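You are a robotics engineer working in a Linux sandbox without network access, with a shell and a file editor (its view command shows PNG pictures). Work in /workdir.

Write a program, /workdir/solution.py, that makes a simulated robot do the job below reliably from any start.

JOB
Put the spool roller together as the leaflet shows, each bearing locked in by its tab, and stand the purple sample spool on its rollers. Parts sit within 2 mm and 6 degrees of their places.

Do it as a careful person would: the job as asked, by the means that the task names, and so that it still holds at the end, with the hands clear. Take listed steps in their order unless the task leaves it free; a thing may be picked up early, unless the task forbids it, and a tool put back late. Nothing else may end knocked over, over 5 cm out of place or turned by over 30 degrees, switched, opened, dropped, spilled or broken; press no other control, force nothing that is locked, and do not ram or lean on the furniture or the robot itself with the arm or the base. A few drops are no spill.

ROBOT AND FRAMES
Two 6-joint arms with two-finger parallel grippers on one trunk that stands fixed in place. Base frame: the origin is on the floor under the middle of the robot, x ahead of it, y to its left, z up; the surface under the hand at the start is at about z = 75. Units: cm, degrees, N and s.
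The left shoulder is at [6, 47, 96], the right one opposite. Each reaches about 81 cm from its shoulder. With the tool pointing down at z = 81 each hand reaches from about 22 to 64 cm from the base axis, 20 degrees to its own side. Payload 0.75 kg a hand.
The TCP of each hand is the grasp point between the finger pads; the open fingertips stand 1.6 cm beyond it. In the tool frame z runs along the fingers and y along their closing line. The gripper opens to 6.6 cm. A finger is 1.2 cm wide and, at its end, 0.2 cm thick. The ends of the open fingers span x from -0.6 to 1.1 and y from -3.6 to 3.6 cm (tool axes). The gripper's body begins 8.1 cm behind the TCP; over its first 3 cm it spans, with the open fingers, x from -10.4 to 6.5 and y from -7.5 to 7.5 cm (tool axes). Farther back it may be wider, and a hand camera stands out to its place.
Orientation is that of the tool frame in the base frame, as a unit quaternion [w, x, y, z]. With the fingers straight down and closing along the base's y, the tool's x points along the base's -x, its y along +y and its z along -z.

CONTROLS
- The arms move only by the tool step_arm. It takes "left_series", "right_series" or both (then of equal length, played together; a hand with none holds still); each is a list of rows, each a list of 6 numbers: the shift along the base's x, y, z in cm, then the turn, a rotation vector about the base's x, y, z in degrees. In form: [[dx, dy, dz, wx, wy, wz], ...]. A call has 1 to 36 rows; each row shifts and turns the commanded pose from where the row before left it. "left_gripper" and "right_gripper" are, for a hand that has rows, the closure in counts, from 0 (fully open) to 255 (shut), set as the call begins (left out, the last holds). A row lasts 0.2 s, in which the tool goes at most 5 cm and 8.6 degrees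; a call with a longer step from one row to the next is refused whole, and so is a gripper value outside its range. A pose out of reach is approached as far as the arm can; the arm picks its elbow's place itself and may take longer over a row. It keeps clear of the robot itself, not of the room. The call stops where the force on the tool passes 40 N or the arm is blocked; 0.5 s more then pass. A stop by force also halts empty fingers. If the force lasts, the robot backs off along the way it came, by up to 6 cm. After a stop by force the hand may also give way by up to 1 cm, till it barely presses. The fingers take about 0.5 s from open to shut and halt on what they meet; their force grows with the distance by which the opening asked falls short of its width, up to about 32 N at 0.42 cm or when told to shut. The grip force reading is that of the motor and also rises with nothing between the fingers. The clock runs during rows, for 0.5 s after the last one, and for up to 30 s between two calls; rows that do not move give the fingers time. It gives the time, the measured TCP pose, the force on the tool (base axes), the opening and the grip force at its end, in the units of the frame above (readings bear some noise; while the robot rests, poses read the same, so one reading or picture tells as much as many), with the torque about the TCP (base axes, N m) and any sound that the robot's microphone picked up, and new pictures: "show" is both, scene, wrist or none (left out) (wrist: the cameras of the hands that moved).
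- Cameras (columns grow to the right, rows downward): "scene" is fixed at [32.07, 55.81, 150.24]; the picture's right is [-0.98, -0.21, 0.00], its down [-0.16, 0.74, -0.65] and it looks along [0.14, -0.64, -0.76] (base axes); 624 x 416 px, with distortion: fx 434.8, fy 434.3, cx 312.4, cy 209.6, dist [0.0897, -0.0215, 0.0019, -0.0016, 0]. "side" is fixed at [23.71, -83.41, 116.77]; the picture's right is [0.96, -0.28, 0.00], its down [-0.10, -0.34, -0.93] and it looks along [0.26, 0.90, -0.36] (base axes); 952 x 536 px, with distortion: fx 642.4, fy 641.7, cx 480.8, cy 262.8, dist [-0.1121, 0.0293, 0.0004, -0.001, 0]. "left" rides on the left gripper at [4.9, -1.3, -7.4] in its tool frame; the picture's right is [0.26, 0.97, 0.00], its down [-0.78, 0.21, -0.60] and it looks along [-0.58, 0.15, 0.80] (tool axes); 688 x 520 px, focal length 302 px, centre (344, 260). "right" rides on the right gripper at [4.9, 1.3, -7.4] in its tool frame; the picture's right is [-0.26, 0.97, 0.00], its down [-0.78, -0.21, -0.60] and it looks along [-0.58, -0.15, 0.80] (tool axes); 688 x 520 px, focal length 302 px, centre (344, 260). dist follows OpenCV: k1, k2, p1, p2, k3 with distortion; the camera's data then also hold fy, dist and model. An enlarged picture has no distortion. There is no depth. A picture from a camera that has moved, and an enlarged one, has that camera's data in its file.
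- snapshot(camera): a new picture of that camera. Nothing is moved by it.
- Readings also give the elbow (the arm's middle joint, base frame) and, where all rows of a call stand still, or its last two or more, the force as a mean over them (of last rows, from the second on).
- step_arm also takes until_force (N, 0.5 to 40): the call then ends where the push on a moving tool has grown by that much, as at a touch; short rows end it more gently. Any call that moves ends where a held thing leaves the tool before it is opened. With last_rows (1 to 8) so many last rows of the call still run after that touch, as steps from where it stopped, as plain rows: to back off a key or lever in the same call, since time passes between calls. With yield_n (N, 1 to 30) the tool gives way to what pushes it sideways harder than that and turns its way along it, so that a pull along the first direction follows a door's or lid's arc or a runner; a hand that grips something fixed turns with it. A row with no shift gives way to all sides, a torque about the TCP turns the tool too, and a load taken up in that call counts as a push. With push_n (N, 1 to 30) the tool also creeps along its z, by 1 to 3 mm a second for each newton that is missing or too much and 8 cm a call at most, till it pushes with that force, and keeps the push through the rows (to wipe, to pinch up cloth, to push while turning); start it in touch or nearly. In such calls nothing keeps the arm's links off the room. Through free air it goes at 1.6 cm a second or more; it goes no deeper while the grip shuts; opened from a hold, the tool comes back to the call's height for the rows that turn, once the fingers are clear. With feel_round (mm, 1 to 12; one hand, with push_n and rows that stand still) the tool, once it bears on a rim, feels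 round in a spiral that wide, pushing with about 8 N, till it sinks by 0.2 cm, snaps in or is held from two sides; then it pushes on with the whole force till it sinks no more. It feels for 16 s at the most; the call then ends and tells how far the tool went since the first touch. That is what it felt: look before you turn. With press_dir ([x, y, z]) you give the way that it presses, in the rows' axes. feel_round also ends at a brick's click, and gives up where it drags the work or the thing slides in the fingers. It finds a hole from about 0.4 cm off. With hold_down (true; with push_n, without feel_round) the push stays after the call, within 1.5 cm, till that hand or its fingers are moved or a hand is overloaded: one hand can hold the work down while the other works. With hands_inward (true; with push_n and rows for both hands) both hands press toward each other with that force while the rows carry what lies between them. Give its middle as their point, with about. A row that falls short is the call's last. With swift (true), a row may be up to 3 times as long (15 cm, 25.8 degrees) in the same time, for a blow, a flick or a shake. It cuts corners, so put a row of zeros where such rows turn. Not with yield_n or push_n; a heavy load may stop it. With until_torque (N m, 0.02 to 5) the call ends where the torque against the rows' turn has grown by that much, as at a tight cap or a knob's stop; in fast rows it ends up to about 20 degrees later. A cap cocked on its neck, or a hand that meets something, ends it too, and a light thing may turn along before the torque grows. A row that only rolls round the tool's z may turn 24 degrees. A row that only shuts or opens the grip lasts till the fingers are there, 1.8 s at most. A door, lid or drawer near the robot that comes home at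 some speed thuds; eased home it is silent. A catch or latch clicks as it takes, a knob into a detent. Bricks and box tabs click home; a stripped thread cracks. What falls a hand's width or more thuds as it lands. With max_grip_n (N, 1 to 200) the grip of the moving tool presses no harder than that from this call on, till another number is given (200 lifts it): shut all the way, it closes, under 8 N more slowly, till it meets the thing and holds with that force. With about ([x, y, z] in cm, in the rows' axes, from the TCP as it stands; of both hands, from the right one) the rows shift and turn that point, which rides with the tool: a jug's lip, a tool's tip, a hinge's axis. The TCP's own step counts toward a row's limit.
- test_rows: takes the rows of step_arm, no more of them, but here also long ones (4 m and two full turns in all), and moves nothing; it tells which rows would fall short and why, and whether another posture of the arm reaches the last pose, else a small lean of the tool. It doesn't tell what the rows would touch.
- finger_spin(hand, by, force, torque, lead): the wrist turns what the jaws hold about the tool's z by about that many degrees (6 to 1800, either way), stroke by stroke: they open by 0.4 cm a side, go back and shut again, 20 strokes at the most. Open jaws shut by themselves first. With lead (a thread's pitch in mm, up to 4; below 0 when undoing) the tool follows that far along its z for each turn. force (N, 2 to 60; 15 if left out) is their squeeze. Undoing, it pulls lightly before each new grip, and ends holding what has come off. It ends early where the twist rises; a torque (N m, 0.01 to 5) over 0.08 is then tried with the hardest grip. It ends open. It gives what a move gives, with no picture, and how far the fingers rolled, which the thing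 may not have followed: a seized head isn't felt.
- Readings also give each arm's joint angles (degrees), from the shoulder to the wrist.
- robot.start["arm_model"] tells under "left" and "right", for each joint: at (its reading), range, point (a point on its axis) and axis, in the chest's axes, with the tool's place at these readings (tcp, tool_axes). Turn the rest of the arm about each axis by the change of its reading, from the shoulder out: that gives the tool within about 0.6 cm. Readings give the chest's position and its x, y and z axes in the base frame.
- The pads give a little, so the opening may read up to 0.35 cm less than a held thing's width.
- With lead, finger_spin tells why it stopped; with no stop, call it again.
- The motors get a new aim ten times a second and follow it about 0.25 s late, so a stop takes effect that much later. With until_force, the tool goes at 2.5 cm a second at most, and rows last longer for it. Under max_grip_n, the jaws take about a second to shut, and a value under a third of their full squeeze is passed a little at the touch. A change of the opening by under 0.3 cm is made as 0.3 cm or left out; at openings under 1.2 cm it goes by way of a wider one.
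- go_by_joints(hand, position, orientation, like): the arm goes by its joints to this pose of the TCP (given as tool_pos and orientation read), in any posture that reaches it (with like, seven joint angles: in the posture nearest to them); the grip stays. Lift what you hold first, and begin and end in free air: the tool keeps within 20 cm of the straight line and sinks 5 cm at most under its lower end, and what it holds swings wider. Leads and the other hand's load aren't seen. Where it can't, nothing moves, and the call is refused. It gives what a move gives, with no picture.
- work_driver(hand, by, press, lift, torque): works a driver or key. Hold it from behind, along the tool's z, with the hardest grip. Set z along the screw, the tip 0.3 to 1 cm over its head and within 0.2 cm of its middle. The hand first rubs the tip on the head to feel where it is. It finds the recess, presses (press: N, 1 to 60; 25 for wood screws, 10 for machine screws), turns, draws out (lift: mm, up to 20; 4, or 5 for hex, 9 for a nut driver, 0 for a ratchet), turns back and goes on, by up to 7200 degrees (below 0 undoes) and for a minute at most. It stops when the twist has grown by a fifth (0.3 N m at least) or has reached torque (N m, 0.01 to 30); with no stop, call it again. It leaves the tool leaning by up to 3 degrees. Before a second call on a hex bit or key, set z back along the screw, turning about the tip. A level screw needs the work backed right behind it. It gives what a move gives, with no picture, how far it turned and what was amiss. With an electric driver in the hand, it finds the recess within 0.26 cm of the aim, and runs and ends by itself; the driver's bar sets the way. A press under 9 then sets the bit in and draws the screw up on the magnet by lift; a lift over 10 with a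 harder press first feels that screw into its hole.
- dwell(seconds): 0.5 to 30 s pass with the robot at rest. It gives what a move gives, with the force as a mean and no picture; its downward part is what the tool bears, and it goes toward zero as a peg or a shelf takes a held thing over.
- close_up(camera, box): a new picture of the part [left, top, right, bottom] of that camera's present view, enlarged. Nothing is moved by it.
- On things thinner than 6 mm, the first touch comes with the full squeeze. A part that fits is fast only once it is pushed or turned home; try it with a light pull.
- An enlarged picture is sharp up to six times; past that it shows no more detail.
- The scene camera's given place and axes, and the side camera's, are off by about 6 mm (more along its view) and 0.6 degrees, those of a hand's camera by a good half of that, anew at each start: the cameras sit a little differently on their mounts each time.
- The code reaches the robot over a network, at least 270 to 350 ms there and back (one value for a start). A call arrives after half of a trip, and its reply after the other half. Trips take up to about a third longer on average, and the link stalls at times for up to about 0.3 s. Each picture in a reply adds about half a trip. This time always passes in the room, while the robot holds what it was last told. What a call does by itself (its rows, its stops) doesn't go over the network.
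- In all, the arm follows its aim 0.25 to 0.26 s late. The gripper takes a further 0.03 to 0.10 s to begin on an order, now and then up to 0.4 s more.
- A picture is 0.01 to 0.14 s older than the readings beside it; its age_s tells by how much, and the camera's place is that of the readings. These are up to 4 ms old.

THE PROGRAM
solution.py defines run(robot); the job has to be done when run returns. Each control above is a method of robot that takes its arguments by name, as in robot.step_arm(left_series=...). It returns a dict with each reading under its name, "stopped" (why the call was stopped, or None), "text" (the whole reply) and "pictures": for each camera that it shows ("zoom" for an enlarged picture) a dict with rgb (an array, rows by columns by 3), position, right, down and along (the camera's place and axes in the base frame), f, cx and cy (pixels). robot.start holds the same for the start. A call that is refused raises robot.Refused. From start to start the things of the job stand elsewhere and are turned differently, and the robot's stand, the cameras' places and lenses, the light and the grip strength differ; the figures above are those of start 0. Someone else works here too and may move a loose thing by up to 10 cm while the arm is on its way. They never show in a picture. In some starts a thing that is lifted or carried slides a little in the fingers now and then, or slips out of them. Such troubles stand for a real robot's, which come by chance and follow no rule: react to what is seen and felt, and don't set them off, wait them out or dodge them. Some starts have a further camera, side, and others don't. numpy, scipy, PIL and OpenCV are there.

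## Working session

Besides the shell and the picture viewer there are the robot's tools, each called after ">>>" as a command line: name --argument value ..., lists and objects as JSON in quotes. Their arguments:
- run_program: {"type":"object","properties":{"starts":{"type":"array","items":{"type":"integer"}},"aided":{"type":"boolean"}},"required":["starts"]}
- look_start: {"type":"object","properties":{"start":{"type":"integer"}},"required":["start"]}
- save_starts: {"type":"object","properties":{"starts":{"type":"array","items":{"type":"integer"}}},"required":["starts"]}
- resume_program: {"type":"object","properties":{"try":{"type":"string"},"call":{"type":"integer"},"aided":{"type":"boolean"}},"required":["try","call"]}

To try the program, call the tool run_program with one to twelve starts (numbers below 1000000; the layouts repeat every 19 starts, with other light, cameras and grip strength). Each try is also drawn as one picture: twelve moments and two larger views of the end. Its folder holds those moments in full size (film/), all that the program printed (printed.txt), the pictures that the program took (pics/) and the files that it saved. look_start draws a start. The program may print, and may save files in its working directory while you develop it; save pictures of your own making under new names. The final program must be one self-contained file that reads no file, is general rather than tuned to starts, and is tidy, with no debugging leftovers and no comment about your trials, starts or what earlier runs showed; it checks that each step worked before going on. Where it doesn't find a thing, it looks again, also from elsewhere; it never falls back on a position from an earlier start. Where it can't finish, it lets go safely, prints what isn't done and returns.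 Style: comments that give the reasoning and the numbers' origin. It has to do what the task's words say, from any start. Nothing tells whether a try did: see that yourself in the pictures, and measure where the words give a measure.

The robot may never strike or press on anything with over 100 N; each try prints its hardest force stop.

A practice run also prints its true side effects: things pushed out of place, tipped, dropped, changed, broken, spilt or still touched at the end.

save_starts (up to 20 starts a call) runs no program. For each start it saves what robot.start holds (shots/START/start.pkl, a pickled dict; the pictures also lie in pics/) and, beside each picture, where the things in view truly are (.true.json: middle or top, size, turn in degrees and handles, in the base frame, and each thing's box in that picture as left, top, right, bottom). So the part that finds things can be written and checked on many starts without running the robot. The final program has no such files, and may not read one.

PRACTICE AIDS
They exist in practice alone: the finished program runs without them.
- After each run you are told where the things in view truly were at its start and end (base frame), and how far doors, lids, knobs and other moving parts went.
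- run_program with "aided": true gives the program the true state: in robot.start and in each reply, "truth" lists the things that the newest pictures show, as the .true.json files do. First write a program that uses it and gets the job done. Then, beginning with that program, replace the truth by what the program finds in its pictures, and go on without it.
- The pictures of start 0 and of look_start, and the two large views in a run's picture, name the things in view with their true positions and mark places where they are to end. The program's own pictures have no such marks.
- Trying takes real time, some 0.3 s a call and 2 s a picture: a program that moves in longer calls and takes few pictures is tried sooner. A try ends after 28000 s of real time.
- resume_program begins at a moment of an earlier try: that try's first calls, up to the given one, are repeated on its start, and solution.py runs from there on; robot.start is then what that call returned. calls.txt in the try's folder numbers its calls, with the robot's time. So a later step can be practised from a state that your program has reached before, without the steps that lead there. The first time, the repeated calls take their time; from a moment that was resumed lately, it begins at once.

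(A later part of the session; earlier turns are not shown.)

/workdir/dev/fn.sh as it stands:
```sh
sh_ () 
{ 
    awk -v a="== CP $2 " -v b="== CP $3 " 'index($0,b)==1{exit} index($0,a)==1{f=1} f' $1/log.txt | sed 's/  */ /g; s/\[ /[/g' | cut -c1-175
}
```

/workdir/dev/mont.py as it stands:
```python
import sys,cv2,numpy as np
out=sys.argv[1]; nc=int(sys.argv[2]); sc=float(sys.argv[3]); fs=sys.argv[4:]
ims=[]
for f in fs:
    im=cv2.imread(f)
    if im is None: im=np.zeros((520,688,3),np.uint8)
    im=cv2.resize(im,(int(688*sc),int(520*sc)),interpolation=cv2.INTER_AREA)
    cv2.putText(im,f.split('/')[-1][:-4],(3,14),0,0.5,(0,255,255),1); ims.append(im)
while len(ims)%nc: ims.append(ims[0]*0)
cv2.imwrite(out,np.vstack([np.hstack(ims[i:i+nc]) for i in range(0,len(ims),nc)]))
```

```bash
cd /workdir/runs; . ../dev/fn.sh; sh_ 022_start77 446 541 | cut -c1-150; echo; sh_ 022_start80 418 443;  sh_ 022_start87 300 324; sh_ 022_start81 357 387
```

```text
== CP 446 push_home bearing t 901 cpu 63 pics 138
 assembly 449 left True [-0.02 -0.04 -0.01 -0.12 -0.44 -0.76] z 75.00 whole 0.82 sp 0.24 sh 0.89 vw 0.82 col 0.96 p095_asm
 sits 450 left bearing True [-0.02 0.03 -0. -0.72 0. -0.07] out 1.48 sp 0.80 sh 0.84 vw 0.91 col 1.00 p096_sits
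 assembly 451 right True [0.01 -0.02 0.01 0.12 -0.04 0.37] z 75.00 whole 0.85 sp 0.11 sh 0.90 vw 0.82 col 0.98 p097_asm
 sits 452 right bearing True [0.01 -0.07 -0.02 -0.38 0. -0.13] out 1.39 sp 0.80 sh 0.86 vw 0.91 col 1.00 p098_sits
 push 0.14 0 0.3 -> 1.77 [-0.06 1.88 -0.01] [0.08 1.67 0.05] [0.9 0.3 0.6] [-0.8 -1.6 -0.9]
 push 0.3 0 0.3 -> 1.44 [-0.15 1.6 -0.04] [-0.08 1.28 0.12] [-3. 1.6 1.6] [-3. -3.4 0.9]
 push 0.3 0 0.3 -> 1.10 [0.01 1.3 -0.03] [0.11 0.89 0.03] [-2.7 1.9 1.4] [-2.9 -2.4 2.2]
 push 0.14 0 0.3 -> 0.86 [0.13 1.05 0.1 ] [0.05 0.68 0.06] [0. 0.2 0.9] [-2.9 -2.3 2. ]
 push 0.14 0 0.3 -> 0.70 [-0.12 0.87 -0.09] [-0. 0.53 -0.05] [-2.3 2.7 1.8] [-2. -3.6 0.8]
 push 0.14 0 0.3 -> 0.61 [0.03 0.77 -0.08] [-0.18 0.46 -0.16] [-2.4 1.9 2. ] [-2.5 -5.9 2.5]
 push 0.14 0 0.3 -> 0.53 [-0.05 0.63 0.09] [0.06 0.42 -0.05] [0.3 0.2 -1.9] [3.4 1.9 -2.3]
 push 0.14 0 0.3 -> 0.41 [-0.01 0.47 -0.01] [0. 0.35 -0.03] [-2.1 2.4 1.9] [-3.3 -3.9 1.8]
 push 0.14 0 0.3 -> 0.35 [0.06 0.39 0.02] [-0.04 0.31 0.01] [-3.5 2.4 2.2] [-1.3 -4.3 1.1]
 push 0.14 0 0.3 -> 0.31 [0.01 0.36 -0.1 ] [-0.1 0.26 0.08] [-2.5 2.4 1.3] [-1.9 -4. 0.9]
 push 0.14 0 1 -> 0.26 [-0.03 0.26 -0.03] [-0.15 0.27 0.04] [-0.9 3. -1.2] [-0.6 -4.4 1.5]
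 push 0.14 0 0.3 -> 0.18 [-0.05 0.17 0.02] [0.2 0.19 -0.04] [-1.9 2.4 1.9] [1.8 -0.3 0. ]
 push 0.14 0 0.3 -> 0.17 [0.02 0.18 -0.02] [0.18 0.17 -0.13] [-3.2 4.6 1.5] [-3.8 -4.4 1.6]
 push 0.14 0 1 -> 0.18 [0.17 0.23 -0.03] [0.01 0.13 -0.09] [-0.2 3.5 0.1] [-2.6 -6. 0.4]
 push -0.3 0 0 -> 0.43 [-0.06 0.56 0.09] [0.17 0.3 0.07] [3.2 -2.6 -2.9] [3.9 2.7 -3. ]
 push 0.14 0.12 0.3 -> 0.26 [-0.07 0.37 0.19] [-0.12 0.15 0.23] [-2. 0.8 0.4] [-2.7 -3. 1.3]
 push 0.14 0.12 0.3 -> 0.18 [-0.13 0.26 0.07] [-0.15 0.09 0.15] [-3.3 2.9 0.7] [-2.7 -3.4 1.8]
 push 0.14 0.12 0.3 -> 0.17 [-0.05 0.24 0.01] [-0.16 0.11 0.11] [-3.4 4. 0.7] [-2.5 -5.7 1.4]
 push 0.14 0.12 2 -> 0.17 [0.02 0.22 -0. ] [0.07 0.13 0. ] [-1. 4.4 0.7] [0.3 -3.8 -0.1]
 push -0.3 0.12 0 -> 0.48 [-0.04 0.5 0.3 ] [0.2 0.45 0.11] [2.9 -2.8 -2.8] [3.2 3.4 -3.5]
 push 0.14 -0.06 0.3 -> 0.31 [0.09 0.37 0.03] [0.08 0.24 0.07] [-2.7 1.8 1.7] [-2.4 -2.9 1.6]
 push 0.14 -0.06 0.3 -> 0.20 [-0.04 0.26 -0.09] [-0.05 0.14 -0.06] [-2.4 1.8 1.9] [-2.3 -2.7 2. ]
 push 0.14 -0.06 0.3 -> 0.18 [0.19 0.24 -0.09] [-0.11 0.11 -0.15] [-2.1 2.5 2.4] [-3.8 -4.8 2.1]
 push 0.14 -0.06 3.5 -> 0.15 [0.04 0.2 -0.12] [-0.11 0.09 -0.12] [1.8 6.2 0.4] [2.2 -7. -0.1]
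 push -0.3 -0.06 0 -> 0.42 [-0.08 0.42 0.04] [0.18 0.42 -0.08] [3.6 -2. -3.8] [2.8 2.8 -3.2]
 assembly 492 right True [-0.02 0. -0.01 -0.03 -0.06 -0.12] z 74.99 whole 0.78 sp 0.14 sh 0.90 vw 0.81 col 1.00 p099_asm
 sits 493 right bearing True [-0.02 -1.29 -0.04 -0.08 0. 0.41] out 0.19 sp 0.89 sh 0.89 vw 0.54 col 1.00 p100_sits
 assembly 494 left True [0.01 0.06 0.01 -0.02 0.06 -0.12] z 75.00 whole 0.76 sp 0.22 sh 0.90 vw 0.81 col 0.98 p101_asm
 sits 495 left bearing True [0.02 -1.19 -0.04 -0.22 0. 0.21] out 0.29 sp 0.90 sh 0.93 vw 0.59 col 1.00 p102_sits
 assembly 496 right True [-0.01 -0.07 -0.01 0. -0.06 0.13] z 74.99 whole 0.79 sp 0.11 sh 0.89 vw 0.81 col 0.98 p103_asm
 sits 497 right bearing True [-0.01 -1.32 -0.04 -0.33 -0. -0.03] out 0.15 sp 0.82 sh 0.90 vw 0.53 col 1.00 p104_sits
 assembly 498 left True [0.01 0.08 0.01 -0.04 0.05 -0.15] z 75.00 whole 0.74 sp 0.22 sh 0.90 vw 0.80 col 1.00 p105_asm
 sits 499 left bearing True [0.02 -1.31 -0.01 -0.53 0. -0.12] out 0.15 sp 0.81 sh 0.89 vw 0.56 col 1.00 p106_sits
== CP 499 push_home bearing t 983 cpu 68 pics 150
 assembly 502 left True [0.01 -0.01 -0. 0.11 -0. -0.07] z 75.00 whole 0.85 sp 0.04 sh 0.93 vw 0.59 col 0.98 p107_asm
 sits 503 left bearing True [-0.02 -1.17 -0.01 -0.58 0. 0.35] out 0.28 sp 0.86 sh 0.92 vw 0.67 col 1.00 p108_sits
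 assembly 504 right True [-0.03 -0.02 0.01 0.15 0.11 0.45] z 75.00 whole 0.89 sp 0.08 sh 0.93 vw 0.58 col 0.83 p109_asm
 sits 505 right bearing True [-0.01 -1.27 -0.02 -0.05 -0. -0.39] out 0.20 sp 0.79 sh 0.95 vw 0.60 col 1.00 p110_sits
 push 0.14 0 0.3 -> 0.54 [-0.11 0.58 0.04] [0.14 0.5 0.01] [-2.3 2. 1.7] [-2. -2.7 1.6]
 push 0.14 0 0.3 -> 0.34 [-0.09 0.34 -0. ] [-0.08 0.33 0.07] [-4. 2. 1.6] [-4.3 -3. 0.9]
 push 0.14 0 0.3 -> 0.19 [-0.01 0.19 -0.07] [0.09 0.2 -0.06] [-2.9 2.8 2.1] [-3.9 -4.2 2.6]
 push 0.14 0 0.3 -> 0.20 [0.09 0.2 -0.08] [-0.1 0.2 -0.15] [-3.3 4.5 1.8] [-4.4 -5.3 2.4]
 push 0.14 0 1 -> 0.18 [0.02 0.15 -0.02] [-0.25 0.21 -0.17] [-1.4 3.3 -1.7] [2.9 -0.1 -0.8]
 push -0.3 0 0 -> 0.41 [-0.08 0.36 0.08] [0.28 0.45 -0.11] [3.5 -1.8 -3.2] [3.1 3. -2.8]
 push 0.14 0.12 0.3 -> 0.20 [-0. 0.17 0.13] [-0.04 0.22 0.3 ] [-3.5 1.6 1.4] [0.7 -0.6 -2.8]
 push 0.14 0.12 0.3 -> 0.18 [0.08 0.18 0.05] [-0.08 0.17 0.3 ] [-3.4 4.5 1.1] [-4.2 -5.3 4.5]
 push 0.14 0.12 2 -> 0.16 [0.18 0.13 0.16] [-0.32 0.2 0.28] [1.7 4.2 -1.7] [-4.1 -8.9 3.9]
 push -0.3 0.12 0 -> 0.38 [-0.22 0.28 0.17] [0.31 0.48 -0.18] [4.3 -2.5 -3.8] [3.9 3.2 -3.1]
 assembly 530 right True [-0. 0.02 0.01 0.03 0.03 0.26] z 75.01 whole 0.89 sp 0.15 sh 0.93 vw 0.58 col 0.97 p111_asm
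 sits 531 right bearing True [-0.01 -1.28 -0.01 -0.02 -0. -0.29] out 0.18 sp 0.82 sh 0.91 vw 0.58 col 1.00 p112_sits
 assembly 532 left True [0.05 -0. -0. -0.21 -0.1 -0.73] z 75.01 whole 0.82 sp 0.04 sh 0.94 vw 0.59 col 1.00 p113_asm
 sits 533 left bearing True [-0.01 -1.3 -0.01 -0.5 -0. 0.06] out 0.16 sp 0.82 sh 0.91 vw 0.58 col 1.00 p114_sits
 assembly 536 right True [0. 0.01 -0. -0.04 0.27 0.65] z 75.00 whole 0.89 sp 0.09 sh 0.92 vw 0.91 col 0.96 p115_asm
 sits 537 right bearing True [-0. -1.31 -0.02 -0.33 -0. -0.28] out 0.15 sp 0.77 sh 0.86 vw 0.57 col 1.00 p116_sits
 assembly 540 left True [-0.01 -0.04 0. 0.13 -0.3 -0.52] z 75.01 whole 0.88 sp 0.02 sh 0.91 vw 0.90 col 0.98 p117_asm
 sits 541 left bearing True [0.04 -1.2 0.09 0.02 -0.01 1.18] out 0.20 sp 0.90 sh 0.79 vw 0.83 col 1.00 p118_sits

== CP 418 build_in bearing t 897 cpu 61 pics 131
 look bearing True [49.63 -33.05 76.49] [-0.03 -0.12 0.01 0.48 -0.66 0.17] sp 0.00 sh 0.81 vw 0.96 col 1.00 p093_look_bearing
 take 423 right bearing cost 5.5 w 2.20 gap 3.10 lean 25 [49.63 -33.05 76.49]
 last look 1.00 p094_lastlook
 took gap 2.06 miss [0. 0.07 -0.14 0.06 -0. 0. ]
 hold 434 True [0.17 -0.06 0.05 0.11 1.02 0.79] raw [0.18 -0.06 0.03 0.11 1.02 0.79] lean 25 sp 0.61 sh 0.83 vw 0.91 col 1.00 p095_hold
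 assembly 435 right True [-0.05 0.03 -0. -0.14 0.03 -0.54] z 74.99 whole 0.89 sp 0.14 sh 0.94 vw 0.67 col 0.96 p096_asm
 cradle 435
 glide 438 [-0.22 0.35 0.17 -0.23 0.31 -0.47] F [-3. -2.5 2.2]
 lean 439 [-0.25 0.27 0.13 -0.3 0.26 -0.3 ] F [-5.4 -4.6 3.5]
 lean 440 [-0.24 0.36 0.1 -0.13 0.05 -0.5 ] F [1.7 -1. 3. ]
 lean 441 [-0.25 0.34 0.1 -0.14 0.03 -0.58] F [-1.8 -3.9 4.9]
 lean 442 [-0.25 0.33 0.09 -0.14 0.03 -0.58] F [1.6 -1.3 5.5]
Trying again: the bearing does not lie in its cradle
 recover 442 [(2.06, array([5.82, -18.01, -5.28, 55.07, -0.13, 114.75]))]
== CP 300 build_in bearing t 651 cpu 48 pics 106
 look bearing True [41.98 -14.1 76.5 ] [-0.12 -0.03 0.01 1.44 -0.01 0.74] sp 0.00 sh 0.85 vw 0.87 col 1.00 p066_look_bearing
 take 304 right bearing cost 4.2 w 2.20 gap 3.10 lean 25 [41.98 -14.1 76.5 ]
 last look 0.90 p067_lastlook
 took gap 2.06 miss [0. -0.04 0.01 -0.16 0. 0. ]
 hold 315 True [0.07 -0. 0.04 0.13 0.55 0.26] raw [0.07 -0. 0.04 0.13 0.55 0.26] lean 25 sp 0.68 sh 0.82 vw 0.89 col 1.00 p068_hold
 assembly 316 right True [-0.07 0.14 0.01 -0.17 0.19 0.39] z 75.01 whole 0.91 sp 0.19 sh 0.96 vw 0.61 col 0.93 p069_asm
 cradle 316
 glide 319 [-0.09 0.47 -0.01 0.25 0.25 -0.17] F [-3.9 -3.1 0.8]
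 lean 320 [-0.04 0.32 -0.01 -0.09 -0.02 0.06] F [-2.6 -3. 1.5]
 lean 321 [-0.03 0.29 -0.11 0.23 -0.2 0.03] F [-3. -3.6 1.4]
 lean 322 [-0.06 0.04 -0.04 -0.01 0.1 -0.38] F [-0.7 -1.3 -0.6]
 lean 323 [0.01 0.33 -0.14 0.4 -0.15 -0.4 ] F [4.9 4.8 -2.3]
Trying again: the bearing does not lie in its cradle
 recover 323 [(2.06, array([9.18, -2.84, -6.76, -75.84, 0.75, -162.76]))]
== CP 357 build_in bearing t 729 cpu 50 pics 105
 look bearing True [36.9 -34.25 76.48] [0.2 0.04 -0. 1.79 0.1 -0.22] sp 0.00 sh 0.84 vw 0.87 col 1.00 p069_look_bearing
 look bearing True [36.9 -34.18 76.49] [0. 0.06 0.01 -0.53 -0.03 -0.02] sp 0.00 sh 0.82 vw 0.89 col 1.00 p070_look_bearing
 take 364 right bearing cost 4.2 w 2.20 gap 3.10 lean 25 [36.9 -34.18 76.49]
 last look 1.00 p071_lastlook
 took gap 2.05 miss [0. 0.06 0. 0.01 0. 0. ]
 hold 375 True [-0.13 -0.02 -0.07 0.29 0.65 0.57] raw [-0.14 -0.03 -0.06 0.31 0.66 0.57] lean 25 sp 0.28 sh 0.83 vw 0.91 col 1.00 p072_hold
 assembly 376 right True [0.05 0.01 -0.03 -0.75 0.15 -0.31] z 74.97 whole 0.85 sp 0.14 sh 0.91 vw 0.73 col 1.00 p073_asm
 cradle 376
 glide 380 [0.02 0.39 0.25 0.12 -0.01 -0.06] F [3.7 6.1 -1. ]
 lean 381 [0.06 0.27 0.18 0.27 -0.01 -0.07] F [4.5 7.8 0.6]
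 lean 382 [-0.13 0.1 -0.01 0.11 0.18 0.05] F [3.1 7.2 0. ]
Trying again: the right arm is held back
 recover 387 [(4.26, array([23.53, -0.61, -20.13, 2.96, -1.09, 3.04]))]
```

```bash
cd /workdir/runs; sed -n 381,392p 022_start81/calls.txt | cut -c1-400; . ../dev/fn.sh; sh_ 022_start81 387 420; sh_ 022_start77 96 110;  sh_ 022_start77 634 649; sh_ 022_start87 532 594 | cut -c1-150
```

```text
381 777.9 s step_arm
382 780.0 s step_arm
383 781.6 s step_arm
384 783.8 s step_arm
385 785.8 s step_arm
386 789.2 s step_arm
387 790.3 s go_by_joints
388 796.1 s step_arm
389 801.9 s step_arm
390 802.2 s close_up
391 802.7 s close_up
392 805.2 s step_arm
== CP 387 build_in bearing t 790 cpu 54 pics 112
 look bearing True [35.14 -6.53 78.84] [0.11 0.07 -0.15 0.59 0.02 0.03] sp 0.63 sh 0.83 vw 1.00 col 1.00 p074_look_bearing
 take 391 left bearing cost 8.5 w 2.20 gap 3.10 lean 25 [35.14 -6.53 78.84]
 last look 1.00 p075_lastlook
 took gap 2.09 miss [0. 0.02 -0. 0.24 0. 0. ]
 hold 402 True [-0.02 0.01 0.05 -0.32 0.75 -0.66] raw [-0.07 0.03 0.13 -0.35 0.77 -0.66] lean 25 sp 0.46 sh 0.84 vw 0.89 col 1.00 p076_hold
 assembly 403 left True [0.02 -0.18 0.06 0.48 -0.18 -0.22] z 75.03 whole 0.80 sp 0.43 sh 0.91 vw 0.67 col 1.00 p077_asm
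 cradle 403
 glide 409 [0. 0.24 0.28 -0.06 -0.09 -0.22] F [-3.3 4. 1.6]
 lean 410 [0.07 0.17 -0.08 -0.09 0.16 0.14] F [-3. 6.3 1.6]
 lean 411 [0.1 0.2 -0.1 0.32 0.1 0.24] F [-3.7 5.2 1. ]
 lean 412 [0.09 0.17 -0.09 0.34 0.08 0.17] F [-2.8 3.6 1.1]
 lean 413 [0.1 0.05 -0.02 -0.09 -0.07 -0.14] F [-1.6 2.9 0.2]
 assembly 419 left True [0.02 -0.01 -0.01 -0.1 0.12 -0.08] z 75.02 whole 0.85 sp 0.39 sh 0.92 vw 0.84 col 1.00 p078_asm
 sits 420 left bearing True [-0.01 -0.03 0. -0.44 0. -0.44] out 1.41 sp 0.69 sh 0.85 vw 0.91 col 1.00 p079_sits
== CP 96 place_base t 207 cpu 30 pics 58
 look base True [54.59 7.09 75.65] [-0.03 -0. 0. 0.24 0.04 0. ] sp 0.39 sh 0.98 vw 0.87 col 1.00 p028_look_base
 take 99 left base cost 3.4 w 6.06 gap 6.60 lean 15 [54.59 7.09 75.65]
 last look 0.74 p029_lastlook
Trying again: the fingers do not get round the base
 recover 109 [(6.6, array([0.35, 0.26, -0.75, -0.22, 0.65, -0.1 ]))]
== CP 634 build_in tab t 1250 cpu 81 pics 183
 look tab True [48.32 -23.91 75.54] [-0.06 -0.13 -0.26 -6.77 4.67 -1.94] sp 0.00 sh 0.88 vw 0.60 col 1.00 p137_look_tab
 take 637 right tab cost 5.1 w 1.20 gap 2.20 lean 29 [48.32 -23.91 75.54]
 last look 0.97 p138_lastlook
Trying again: the fingers do not get round the tab
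 recover 648 [(2.14, array([0.11, -0.03, -0.43, -0.47, 0.23, -0.08]))]
== CP 532 build_in tab t 1134 cpu 72 pics 156
 look tab True [40.24 29.57 77.19] [-0.01 -0.05 0.02 -0.64 -0.04 0.55] sp 0.00 sh 0.96 vw 0.77 col 0.81 p112_look_tab
 take 535 left tab cost 1.3 w 2.20 gap 3.10 lean 1 [40.24 29.57 77.19]
 last look 1.00 p113_lastlook
 took gap 2.07 miss [0. 0.03 -0.04 -0.03 0. 0. ]
 hold 547 False [-2.39 -0.06 0.5 2.85 -31.61 1.13] raw [-0.05 0.01 0.02 1.22 -0.33 0.77] lean 0 (np.float64(0.92), np.float64(1.22)) sp 0.00 sh 0.65 v
 hold 549 True [-0.02 0.25 0.04 -3.28 0.01 -2.36] raw [-0.04 0.26 0.08 -3.48 -0.01 -2.49] lean 32 (np.float64(0.96), np.float64(1.13)) sp 0.29 sh 0.91
 assembly 551 left True [-0.04 0.02 -0. 0.14 0.11 0.01] z 75.00 whole 0.81 sp 0.12 sh 0.70 vw 0.75 col 0.79 p116_asm
 corner_in 551
 glide 553 [-0.72 0.37 1.97 -0. 17.81 -0.09] F [-0.4 0.8 1. ]
 lean 554 [-0.86 -0.12 2.14 0.08 18.02 -0.14] F [-2.4 2. 0.8]
 lean 555 [0.22 -0.12 2.13 -0.32 17.59 0.42] F [-2.8 2.1 0.9]
 lean 556 [0.4 0.08 2.03 0.05 9.58 0.21] F [3.2 -2.7 -1.7]
 lean 557 [0.38 0.12 1.73 0.21 -0.21 0.06] F [3.1 -2. -1.7]
 lean 558 [0.08 0.18 1.08 0.26 -0.24 0.2 ] F [0.2 -0.5 0.7]
 seat 558
 glide 559 [-0.03 0.23 0.34 0.42 0.03 -0.14] F [0.5 -0.2 2.5]
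 glide 560 [0.09 0.03 0.16 -0.11 -0.28 -0.07] F [-0.3 0.7 6.5]
 press 561 [0.06 0.07 0.12 -0.28 -0.03 0.19] F [1.2 0.2 9.8]
 assembly 566 left True [-0.03 -0.01 -0. -0.06 0.11 -0.17] z 75.00 whole 0.80 sp 0.17 sh 0.89 vw 0.66 col 0.97 p117_asm
 sits 567 left tab False [0.01 0.02 0. -0.31 4.52 2.22] sp 0.25 sh 0.60 vw 0.77 col 0.79 p118_sits
 assembly 570 left True [0.03 0.05 -0. 0.02 -0.03 0.01] z 75.00 whole 0.89 sp 0.00 sh 0.94 vw 0.62 col 1.00 p119_asm
 sits 571 left tab False [0.02 -0.11 -0.09 -4.6 3.9 -0.81] sp 0.28 sh 0.65 vw 0.64 col 0.52 p120_sits
 assembly 573 left True [0.01 0.01 0.01 -0.09 0.03 0.02] z 75.00 whole 0.91 sp 0.15 sh 0.94 vw 0.61 col 0.95 p121_asm
 sits 574 left tab False [0.06 -0.17 0.02 1.72 4.29 0.48] sp 0.30 sh 0.68 vw 0.65 col 0.78 p122_sits
 assembly 576 left True [0.01 0.01 -0. 0.01 -0.14 0.06] z 75.00 whole 0.90 sp 0.19 sh 0.98 vw 0.62 col 0.98 p123_asm
 sits 577 left tab False [0.04 -0.2 -0.03 2.65 5.01 0.18] sp 0.24 sh 0.48 vw 0.71 col 0.90 p124_sits
 look tab False [39. 8.12 80. ] [0. 0. 0. 0. 0. 0.] sp 0.50 sh 0.82 vw 0.33 col 1.00 p125_look_tab
 FIND AGAIN tab [39. 8.12 80. ]
 scan left [39. 8.12 76. ] t 1232 cpu 80 ['tab']
 recognise left tab no [39.76 6.44 77.65] sp 0.17 sh 0.83 vw 0.38 col 1.00 p126_rec_tab_n
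 scan left [39. 8.12 76. ] t 1239 cpu 81 ['tab']
 scan left [45.37 14.48 76. ] t 1248 cpu 82 ['tab']
 scan left [32.64 14.48 76. ] t 1252 cpu 82 ['tab']
 scan left [32.64 1.75 76. ] t 1255 cpu 82 ['tab']
 scan left [45.37 1.75 76. ] t 1258 cpu 82 ['tab']
 recognise left tab YES [39.37 6.75 80.56] sp 0.00 sh 0.99 vw 0.80 col 0.97 p127_rec_tab_y
 scan left [45.37 14.48 76. ] t 1265 cpu 84 []
Trying again: the tab does not sit right
 recover 594 [(6.58, array([22.98, -3.39, -15.91, 27.68, -6.68, -69.71]))]
```

```bash
cd /workdir/runs; . ../dev/fn.sh; sh_ 022_start84 764 857 | cut -c1-150; sh_ 022_start86 537 659 | cut -c1-150
```

```text
== CP 764 build_in tab t 1564 cpu 103 pics 226
 look tab True [33.42 -28.88 75.84] [0.03 0.14 0.01 0.41 -0.29 0.13] sp 0.00 sh 0.90 vw 0.98 col 0.98 p159_look_tab
 take 767 right tab cost 6.4 w 2.20 gap 3.10 lean 29 [33.42 -28.88 75.84]
 last look 0.98 p160_lastlook
 took gap 2.07 miss [-0. -0.07 -0.08 0.47 -0. -0. ]
 hold 777 False [0.47 -0.09 1.49 -0.87 19.7 0.33] raw [-0.06 -0.02 -0.11 -1.7 -0.4 0.17] lean 49 (np.float64(0.98), np.float64(1.28)) sp 0.00 sh 0.65 
 hold 779 True [-0.01 -0.17 0. 2.25 -0.03 1.11] raw [-0.01 -0.17 0.01 2.37 -0.03 1.17] lean 30 sp 0.00 sh 0.91 vw 0.65 col 0.98 p162_hold
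 assembly 781 right True [0.01 -0.04 0. -0.04 -0.1 0.16] z 75.00 whole 0.85 sp 0.18 sh 0.91 vw 0.40 col 1.00 p163_asm
 corner_in 781
 glide 786 [0.49 0.17 2.32 -0.36 -17.64 0.25] F [0.6 -0.9 1.8]
 lean 787 [0.74 -0.31 2.31 -0.26 -17.9 0.25] F [-3.8 -2.7 0.9]
Trying again: the tab does not find the face of the frame
 recover 787 [(2.07, array([-2. , 23.84, -7.95, 14.34, 61.23, 69.98]))]
== CP 788 build_in tab t 1618 cpu 106 pics 232
 hold 790 True [0.01 -0.01 -0.02 0.16 -0.03 0.13] raw [0.04 -0. -0.07 0.17 -0.02 0.14] lean 30 sp 0.04 sh 0.87 vw 0.65 col 0.98 p164_hold
 assembly 792 right True [0.05 -0. -0. -0.03 -0.08 -0.12] z 75.00 whole 0.77 sp 0.00 sh 0.92 vw 0.38 col 1.00 p165_asm
 corner_in 792
 glide 797 [0.62 0.34 2.06 0.17 -18.04 -0.08] F [0.3 -0.7 1.4]
 lean 798 [0.74 -0.3 2.18 -0.02 -17.91 0.07] F [-3.5 -4. 0.4]
Trying again: the tab does not find the face of the frame
 recover 798 [(2.07, array([-1.94, 23.84, -7.82, 14.22, 60.83, 70.24]))]
== CP 799 build_in tab t 1638 cpu 107 pics 234
 hold 801 True [0.12 -0. 0.09 0.25 2.57 -0.05] raw [0.12 -0.01 0.14 0.25 2.92 -0.02] lean 30 sp 0.12 sh 0.93 vw 0.54 col 0.98 p166_hold
 assembly 803 right True [-0.01 0.01 -0. 0.05 -0.05 -0.1 ] z 75.00 whole 0.85 sp 0.00 sh 0.91 vw 0.40 col 1.00 p167_asm
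 corner_in 803
 glide 805 [0.65 0.23 2.15 -0.06 -18.09 -0.26] F [-0.1 1. 1.5]
 lean 806 [0.85 -0.23 2.2 -0.02 -18.17 0.11] F [-4.2 -4.4 0.4]
 lean 807 [-0.23 -0.27 2.18 -0.36 -17.76 -0.29] F [-4.3 -2.8 0.9]
 lean 808 [-0.35 -0.24 2.06 -0.04 -9.54 -0.3 ] F [4.2 3.5 -1.4]
 lean 809 [-0.42 -0.16 1.83 -0.32 0.02 -0.74] F [4.1 3.3 -1.2]
 lean 810 [-0.11 -0.06 1.11 0.09 -0.08 -0.16] F [-0.6 0.9 2.2]
 seat 810
 glide 811 [-0.01 -0.14 0.37 0.02 -0.1 0.42] F [0.2 -0.1 3.2]
 glide 812 [-0.08 -0.11 -0.22 -0.17 -0.03 0.05] F [-0.5 0.8 0.7]
 assembly 817 right True [-0.01 -0.02 0. 0.11 -0.13 0.06] z 75.00 whole 0.83 sp 0.07 sh 0.91 vw 0.67 col 0.94 p168_asm
 sits 818 right tab False [0.02 0.08 0.01 4.05 -2.22 -1.12] sp 0.00 sh 0.41 vw 0.76 col 0.00 p169_sits
 assembly 821 right True [-0.01 -0.01 -0. 0.33 0.1 -0.07] z 74.99 whole 0.87 sp 0.00 sh 0.96 vw 0.64 col 0.95 p170_asm
 sits 822 right tab False [-0.02 -0.07 0. 0.55 0.98 1.52] sp 0.00 sh 0.28 vw 0.71 col 0.00 p171_sits
 assembly 824 right True [-0.06 0.02 0.01 -0.17 0.38 0.24] z 75.00 whole 0.87 sp 0.03 sh 0.96 vw 0.56 col 0.97 p172_asm
 sits 825 right tab False [-0.05 -0.07 0.07 -3.51 -1.66 2.29] sp 0.00 sh 0.41 vw 0.71 col 0.00 p173_sits
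 assembly 827 right True [0.05 0.05 0. 0.28 -0.24 -0.29] z 75.00 whole 0.86 sp 0.09 sh 0.96 vw 0.61 col 0.78 p174_asm
 sits 828 right tab False [-0.05 -0.05 -0.03 -4.36 -0.31 2.29] sp 0.00 sh 0.40 vw 0.62 col 0.00 p175_sits
 look tab False [37.34 -4.56 80. ] [0. 0. 0. 0. 0. 0.] sp 0.00 sh 0.57 vw 0.89 col 0.00 p176_look_tab
 FIND AGAIN tab [37.34 -4.56 80. ]
 recognise right tab no [32.17 -8.47 75.58] sp 0.00 sh 1.00 vw 0.59 col 0.91 p177_rec_tab_n
 recognise right tab no [32.19 -8.49 75.63] sp 0.00 sh 0.99 vw 0.59 col 0.91 p178_rec_tab_n
 scan right [37.34 -4.56 76. ] t 1699 cpu 112 ['tab']
 recognise right tab no [32.15 -8.58 75.77] sp 0.00 sh 0.96 vw 0.58 col 0.96 p179_rec_tab_n
 recognise right tab no [32.14 -8.64 75.67] sp 0.00 sh 0.97 vw 0.55 col 0.96 p180_rec_tab_n
 scan right [37.34 -4.56 76. ] t 1707 cpu 113 ['tab']
 scan left [43.7 1.8 76. ] t 1726 cpu 114 ['tab']
 scan left [30.98 1.8 76. ] t 1730 cpu 114 ['tab']
 recognise right tab no [32.21 -7.92 74.96] sp 0.00 sh 0.75 vw 0.59 col 1.00 p181_rec_tab_n
 recognise right tab no [32.2 -7.92 74.97] sp 0.00 sh 0.72 vw 0.59 col 1.00 p182_rec_tab_n
 scan right [30.98 -10.92 76. ] t 1742 cpu 116 ['tab']
 scan right [43.7 -10.92 76. ] t 1748 cpu 116 ['tab']
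 scan left [43.7 1.8 76. ] t 1767 cpu 116 ['tab']
 recognise left tab YES [32.32 -8.57 75.57] sp 0.00 sh 0.90 vw 0.73 col 1.00 p183_rec_tab_y
 scan left [30.98 1.8 76. ] t 1770 cpu 117 []
Trying again: the tab does not sit right
 recover 857 [(6.58, array([-11.12, -9.01, -23.18, -5.86, 28.83, -20.52]))]
== CP 537 build_in tab t 1091 cpu 75 pics 157
 look tab True [48.54 16.91 77.17] [-0.27 -0.07 -0.02 -0.66 0.7 -0.6 ] sp 0.03 sh 0.97 vw 0.95 col 1.00 p115_look_tab
 take 541 left tab cost 2.2 w 2.20 gap 3.10 lean 15 [48.54 16.91 77.17]
 last look 0.97 p116_lastlook
 took gap 2.11 miss [0. -0.02 -0.11 0.04 0. 0. ]
 hold 556 False [-0.58 0.01 -0.09 0.04 -9.36 -0.31] raw [-0.66 0.04 0.06 -0.23 -9.38 -0.45] lean 15 sp 0.00 sh 1.00 vw 0.63 col 1.00 p117_hold
 hold 558 True [-0.03 0.02 0.06 -0.13 -0.06 -0.17] raw [-0.09 0.05 0.18 -0.49 -0.03 -0.36] lean 24 sp 0.15 sh 1.00 vw 0.62 col 1.00 p118_hold
 assembly 559 left True [0.01 -0.1 0.01 0.41 -0.08 0.07] z 75.00 whole 0.81 sp 0.08 sh 0.92 vw 0.55 col 0.98 p119_asm
 corner_in 559
 glide 562 [0.73 0.12 2.42 -0.25 -18.26 -0.2 ] F [0. 0.5 4.2]
 lean 563 [0.76 -0.2 2.39 -0.34 -18.24 0.12] F [-1.9 4.8 1.5]
Trying again: the tab does not find the face of the frame
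 recover 563 [(2.11, array([20.29, 8.92, 0.53, 18.29, 9.29, 6.51]))]
== CP 564 build_in tab t 1142 cpu 77 pics 163
 hold 566 True [-0.02 0.04 0.04 -0.02 0.05 0.02] raw [-0.07 0.05 0.15 0. 0.07 0.04] lean 25 (np.float64(1.0), np.float64(1.25)) sp 0.20 sh 0.96 vw 0.6
 assembly 567 left True [0.05 -0. 0.01 -0.14 -0.04 0.05] z 75.01 whole 0.81 sp 0.10 sh 0.93 vw 0.54 col 0.95 p121_asm
 corner_in 567
 glide 572 [0.65 0.4 2.04 0.19 -18.13 0.03] F [-0.5 -0.6 1.3]
 lean 573 [0.69 0.18 2.09 0.44 -17.81 0.18] F [-3. 7.5 1.2]
 lean 574 [-0.07 0.06 1.95 0.21 -17.97 -0.17] F [4.4 -4.2 -2.3]
 lean 575 [-0.33 -0.05 2.01 -0. -10.22 -0.89] F [-2.7 5.7 0.7]
 lean 576 [-0.47 -0.11 1.98 -0.17 -0.07 -0.71] F [-4.3 5.2 0. ]
 lean 577 [-0.53 -0.3 1.97 -0.51 0.3 -0.54] F [-3.2 3.1 4.9]
Trying again: the tab does not go in
 recover 577 [(2.11, array([20.31, 8.79, 0.73, 0.69, 9.76, 0.76]))]
== CP 578 build_in tab t 1168 cpu 79 pics 165
 hold 580 True [-0.02 0.01 0.03 -0.13 0.02 -0.01] raw [-0.05 0.02 0.11 -0.13 0.04 -0. ] lean 25 (np.float64(0.93), np.float64(1.22)) sp 0.25 sh 0.96 v
 assembly 581 left True [-0.07 -0.18 0. 0.11 0.1 0.92] z 75.01 whole 0.90 sp 0.05 sh 0.97 vw 0.55 col 0.95 p123_asm
 corner_in 581
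 glide 584 [0.86 0.3 2.29 -0.1 -18.45 0.2 ] F [0.7 0.4 2.6]
 lean 585 [0.54 -0.34 2.3 -0.1 -18.25 -0.53] F [-1.5 5.3 1.1]
Trying again: the tab does not find the face of the frame
 recover 585 [(2.11, array([20.68, 9.21, 0.64, 18.5 , 8.87, 6.16]))]
 put_down 586 tab [45.13 -27.05 75.53]
 hold 590 False [0.62 0.07 -0.89 -0.22 0.99 -0.1 ] raw [0.62 0.07 -0.89 -0.22 0.99 -0.1 ] lean 55 sp 0.00 sh 0.75 vw 0.75 col 0.90 p124_hold
 hold 592 True [0. -0.02 -0.01 0.32 -0.04 0.17] raw [0.01 -0.02 -0.02 0.33 -0.05 0.18] lean 56 sp 0.00 sh 0.74 vw 0.71 col 0.92 p125_hold
 look tab True [42.63 19.97 75.84] [-0.24 -0.92 -0.53 1.07 0.17 -0.76] sp 0.15 sh 0.90 vw 0.98 col 1.00 p126_look_tab
== CP 601 build_in tab t 1220 cpu 82 pics 170
 look tab True [43.11 16.83 77.19] [0.03 -0.14 0.02 -0.08 0.86 0.01] sp 0.04 sh 1.00 vw 0.93 col 1.00 p127_look_tab
 take 604 left tab cost 2.2 w 2.20 gap 3.10 lean 15 [43.11 16.83 77.19]
 last look 0.97 p128_lastlook
 took gap 2.11 miss [0. -0.01 0.02 0.04 0. 0. ]
 hold 615 False [-0.59 -0. -0.08 0.03 -9.27 -0.14] raw [-0.68 0.02 0.1 0.02 -9.28 -0.15] lean 15 sp 0.00 sh 1.00 vw 0.47 col 1.00 p129_hold
 hold 617 True [-0.4 0.01 -0.11 -0.02 -6.8 0.03] raw [-0.11 0.02 0.22 0.01 -0.03 0.02] lean 25 (np.float64(1.0), np.float64(1.25)) sp 0.30 sh 1.00 vw 
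 assembly 618 left True [-0.01 0.03 -0. -0.09 -0.06 -0.12] z 75.01 whole 0.88 sp 0.00 sh 0.94 vw 0.42 col 0.81 p131_asm
 corner_in 618
 glide 623 [0.71 0.32 2.31 -0.01 -18.12 0.16] F [1.2 -0.1 2. ]
 lean 624 [0.46 -0.36 2.3 -0.11 -18.19 -0.01] F [-2.9 3.6 1.3]
Trying again: the tab does not find the face of the frame
 recover 624 [(2.11, array([20.31, -2.05, 0.43, 17.77, 15.69, 6.6 ]))]
== CP 625 build_in tab t 1270 cpu 86 pics 176
 hold 627 True [-0.03 -0. 0.03 0.14 -0.1 -0.03] raw [-0.07 -0.01 0.12 0.4 -0.11 0.12] lean 31 sp 0.19 sh 1.00 vw 0.47 col 1.00 p132_hold
 assembly 629 left True [-0.03 -0.01 0. -0.09 0.02 -0.04] z 75.01 whole 0.88 sp 0.07 sh 0.92 vw 0.55 col 0.93 p133_asm
 corner_in 629
 glide 633 [0.76 0.23 2.3 -0.16 -18.36 -0.08] F [-0.2 0.5 2.6]
 lean 634 [0.42 -0.37 2.31 -0.18 -18.36 -0.27] F [-3.2 4.1 1.7]
Trying again: the tab does not find the face of the frame
 recover 634 [(2.11, array([20.32, -1.97, 0.39, 17.66, 15.93, 6.99]))]
== CP 635 build_in tab t 1288 cpu 86 pics 178
 hold 637 True [-0.01 -0. 0.03 0.06 0. 0.12] raw [-0.05 -0.02 0.09 0.37 -0.01 0.3 ] lean 31 sp 0.19 sh 1.00 vw 0.47 col 1.00 p134_hold
 assembly 639 left True [-0.01 -0. -0. -0. 0.03 -0.04] z 75.01 whole 0.88 sp 0.07 sh 0.92 vw 0.55 col 0.93 p135_asm
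 corner_in 639
 glide 644 [0.72 0.36 2.28 0.03 -18.24 0.22] F [1.4 -0.2 1.9]
 lean 645 [0.32 -0.42 2.46 -0.45 -17.82 0.26] F [-2.7 3.3 1.1]
Trying again: the tab does not find the face of the frame
 recover 645 [(2.11, array([20.4 , -1.89, 0.23, 17.25, 16.24, 6.2 ]))]
 put_down 646 tab [45.13 -27.05 75.53]
 hold 649 True [0. 0.14 0. -1.13 0.09 -0.15] raw [-0.04 0.16 0.07 -1.1 0.09 -0.13] lean 49 sp 0.00 sh 0.92 vw 0.56 col 0.93 p136_hold
 look tab True [48.47 21.02 75.84] [-0.47 0.25 -0.58 1.01 0.26 -3.22] sp 0.00 sh 0.80 vw 0.53 col 0.92 p137_look_tab
```

```bash
cd /workdir/runs; python3 ../dev/mont.py /tmp/m.png 4 0.7 022_start84/p161_hold.jpg 022_start84/p162_hold.jpg 022_start84/p166_hold.jpg 022_start84/p169_sits.jpg 022_start87/p114_hold.jpg 022_start87/p115_hold.jpg 022_start87/p118_sits.jpg 022_start87/p120_sits.jpg 022_start86/p117_hold.jpg 022_start86/p118_hold.jpg 022_start86/p129_hold.jpg 022_start86/p130_hold.jpg
```

```text
(no output)
```

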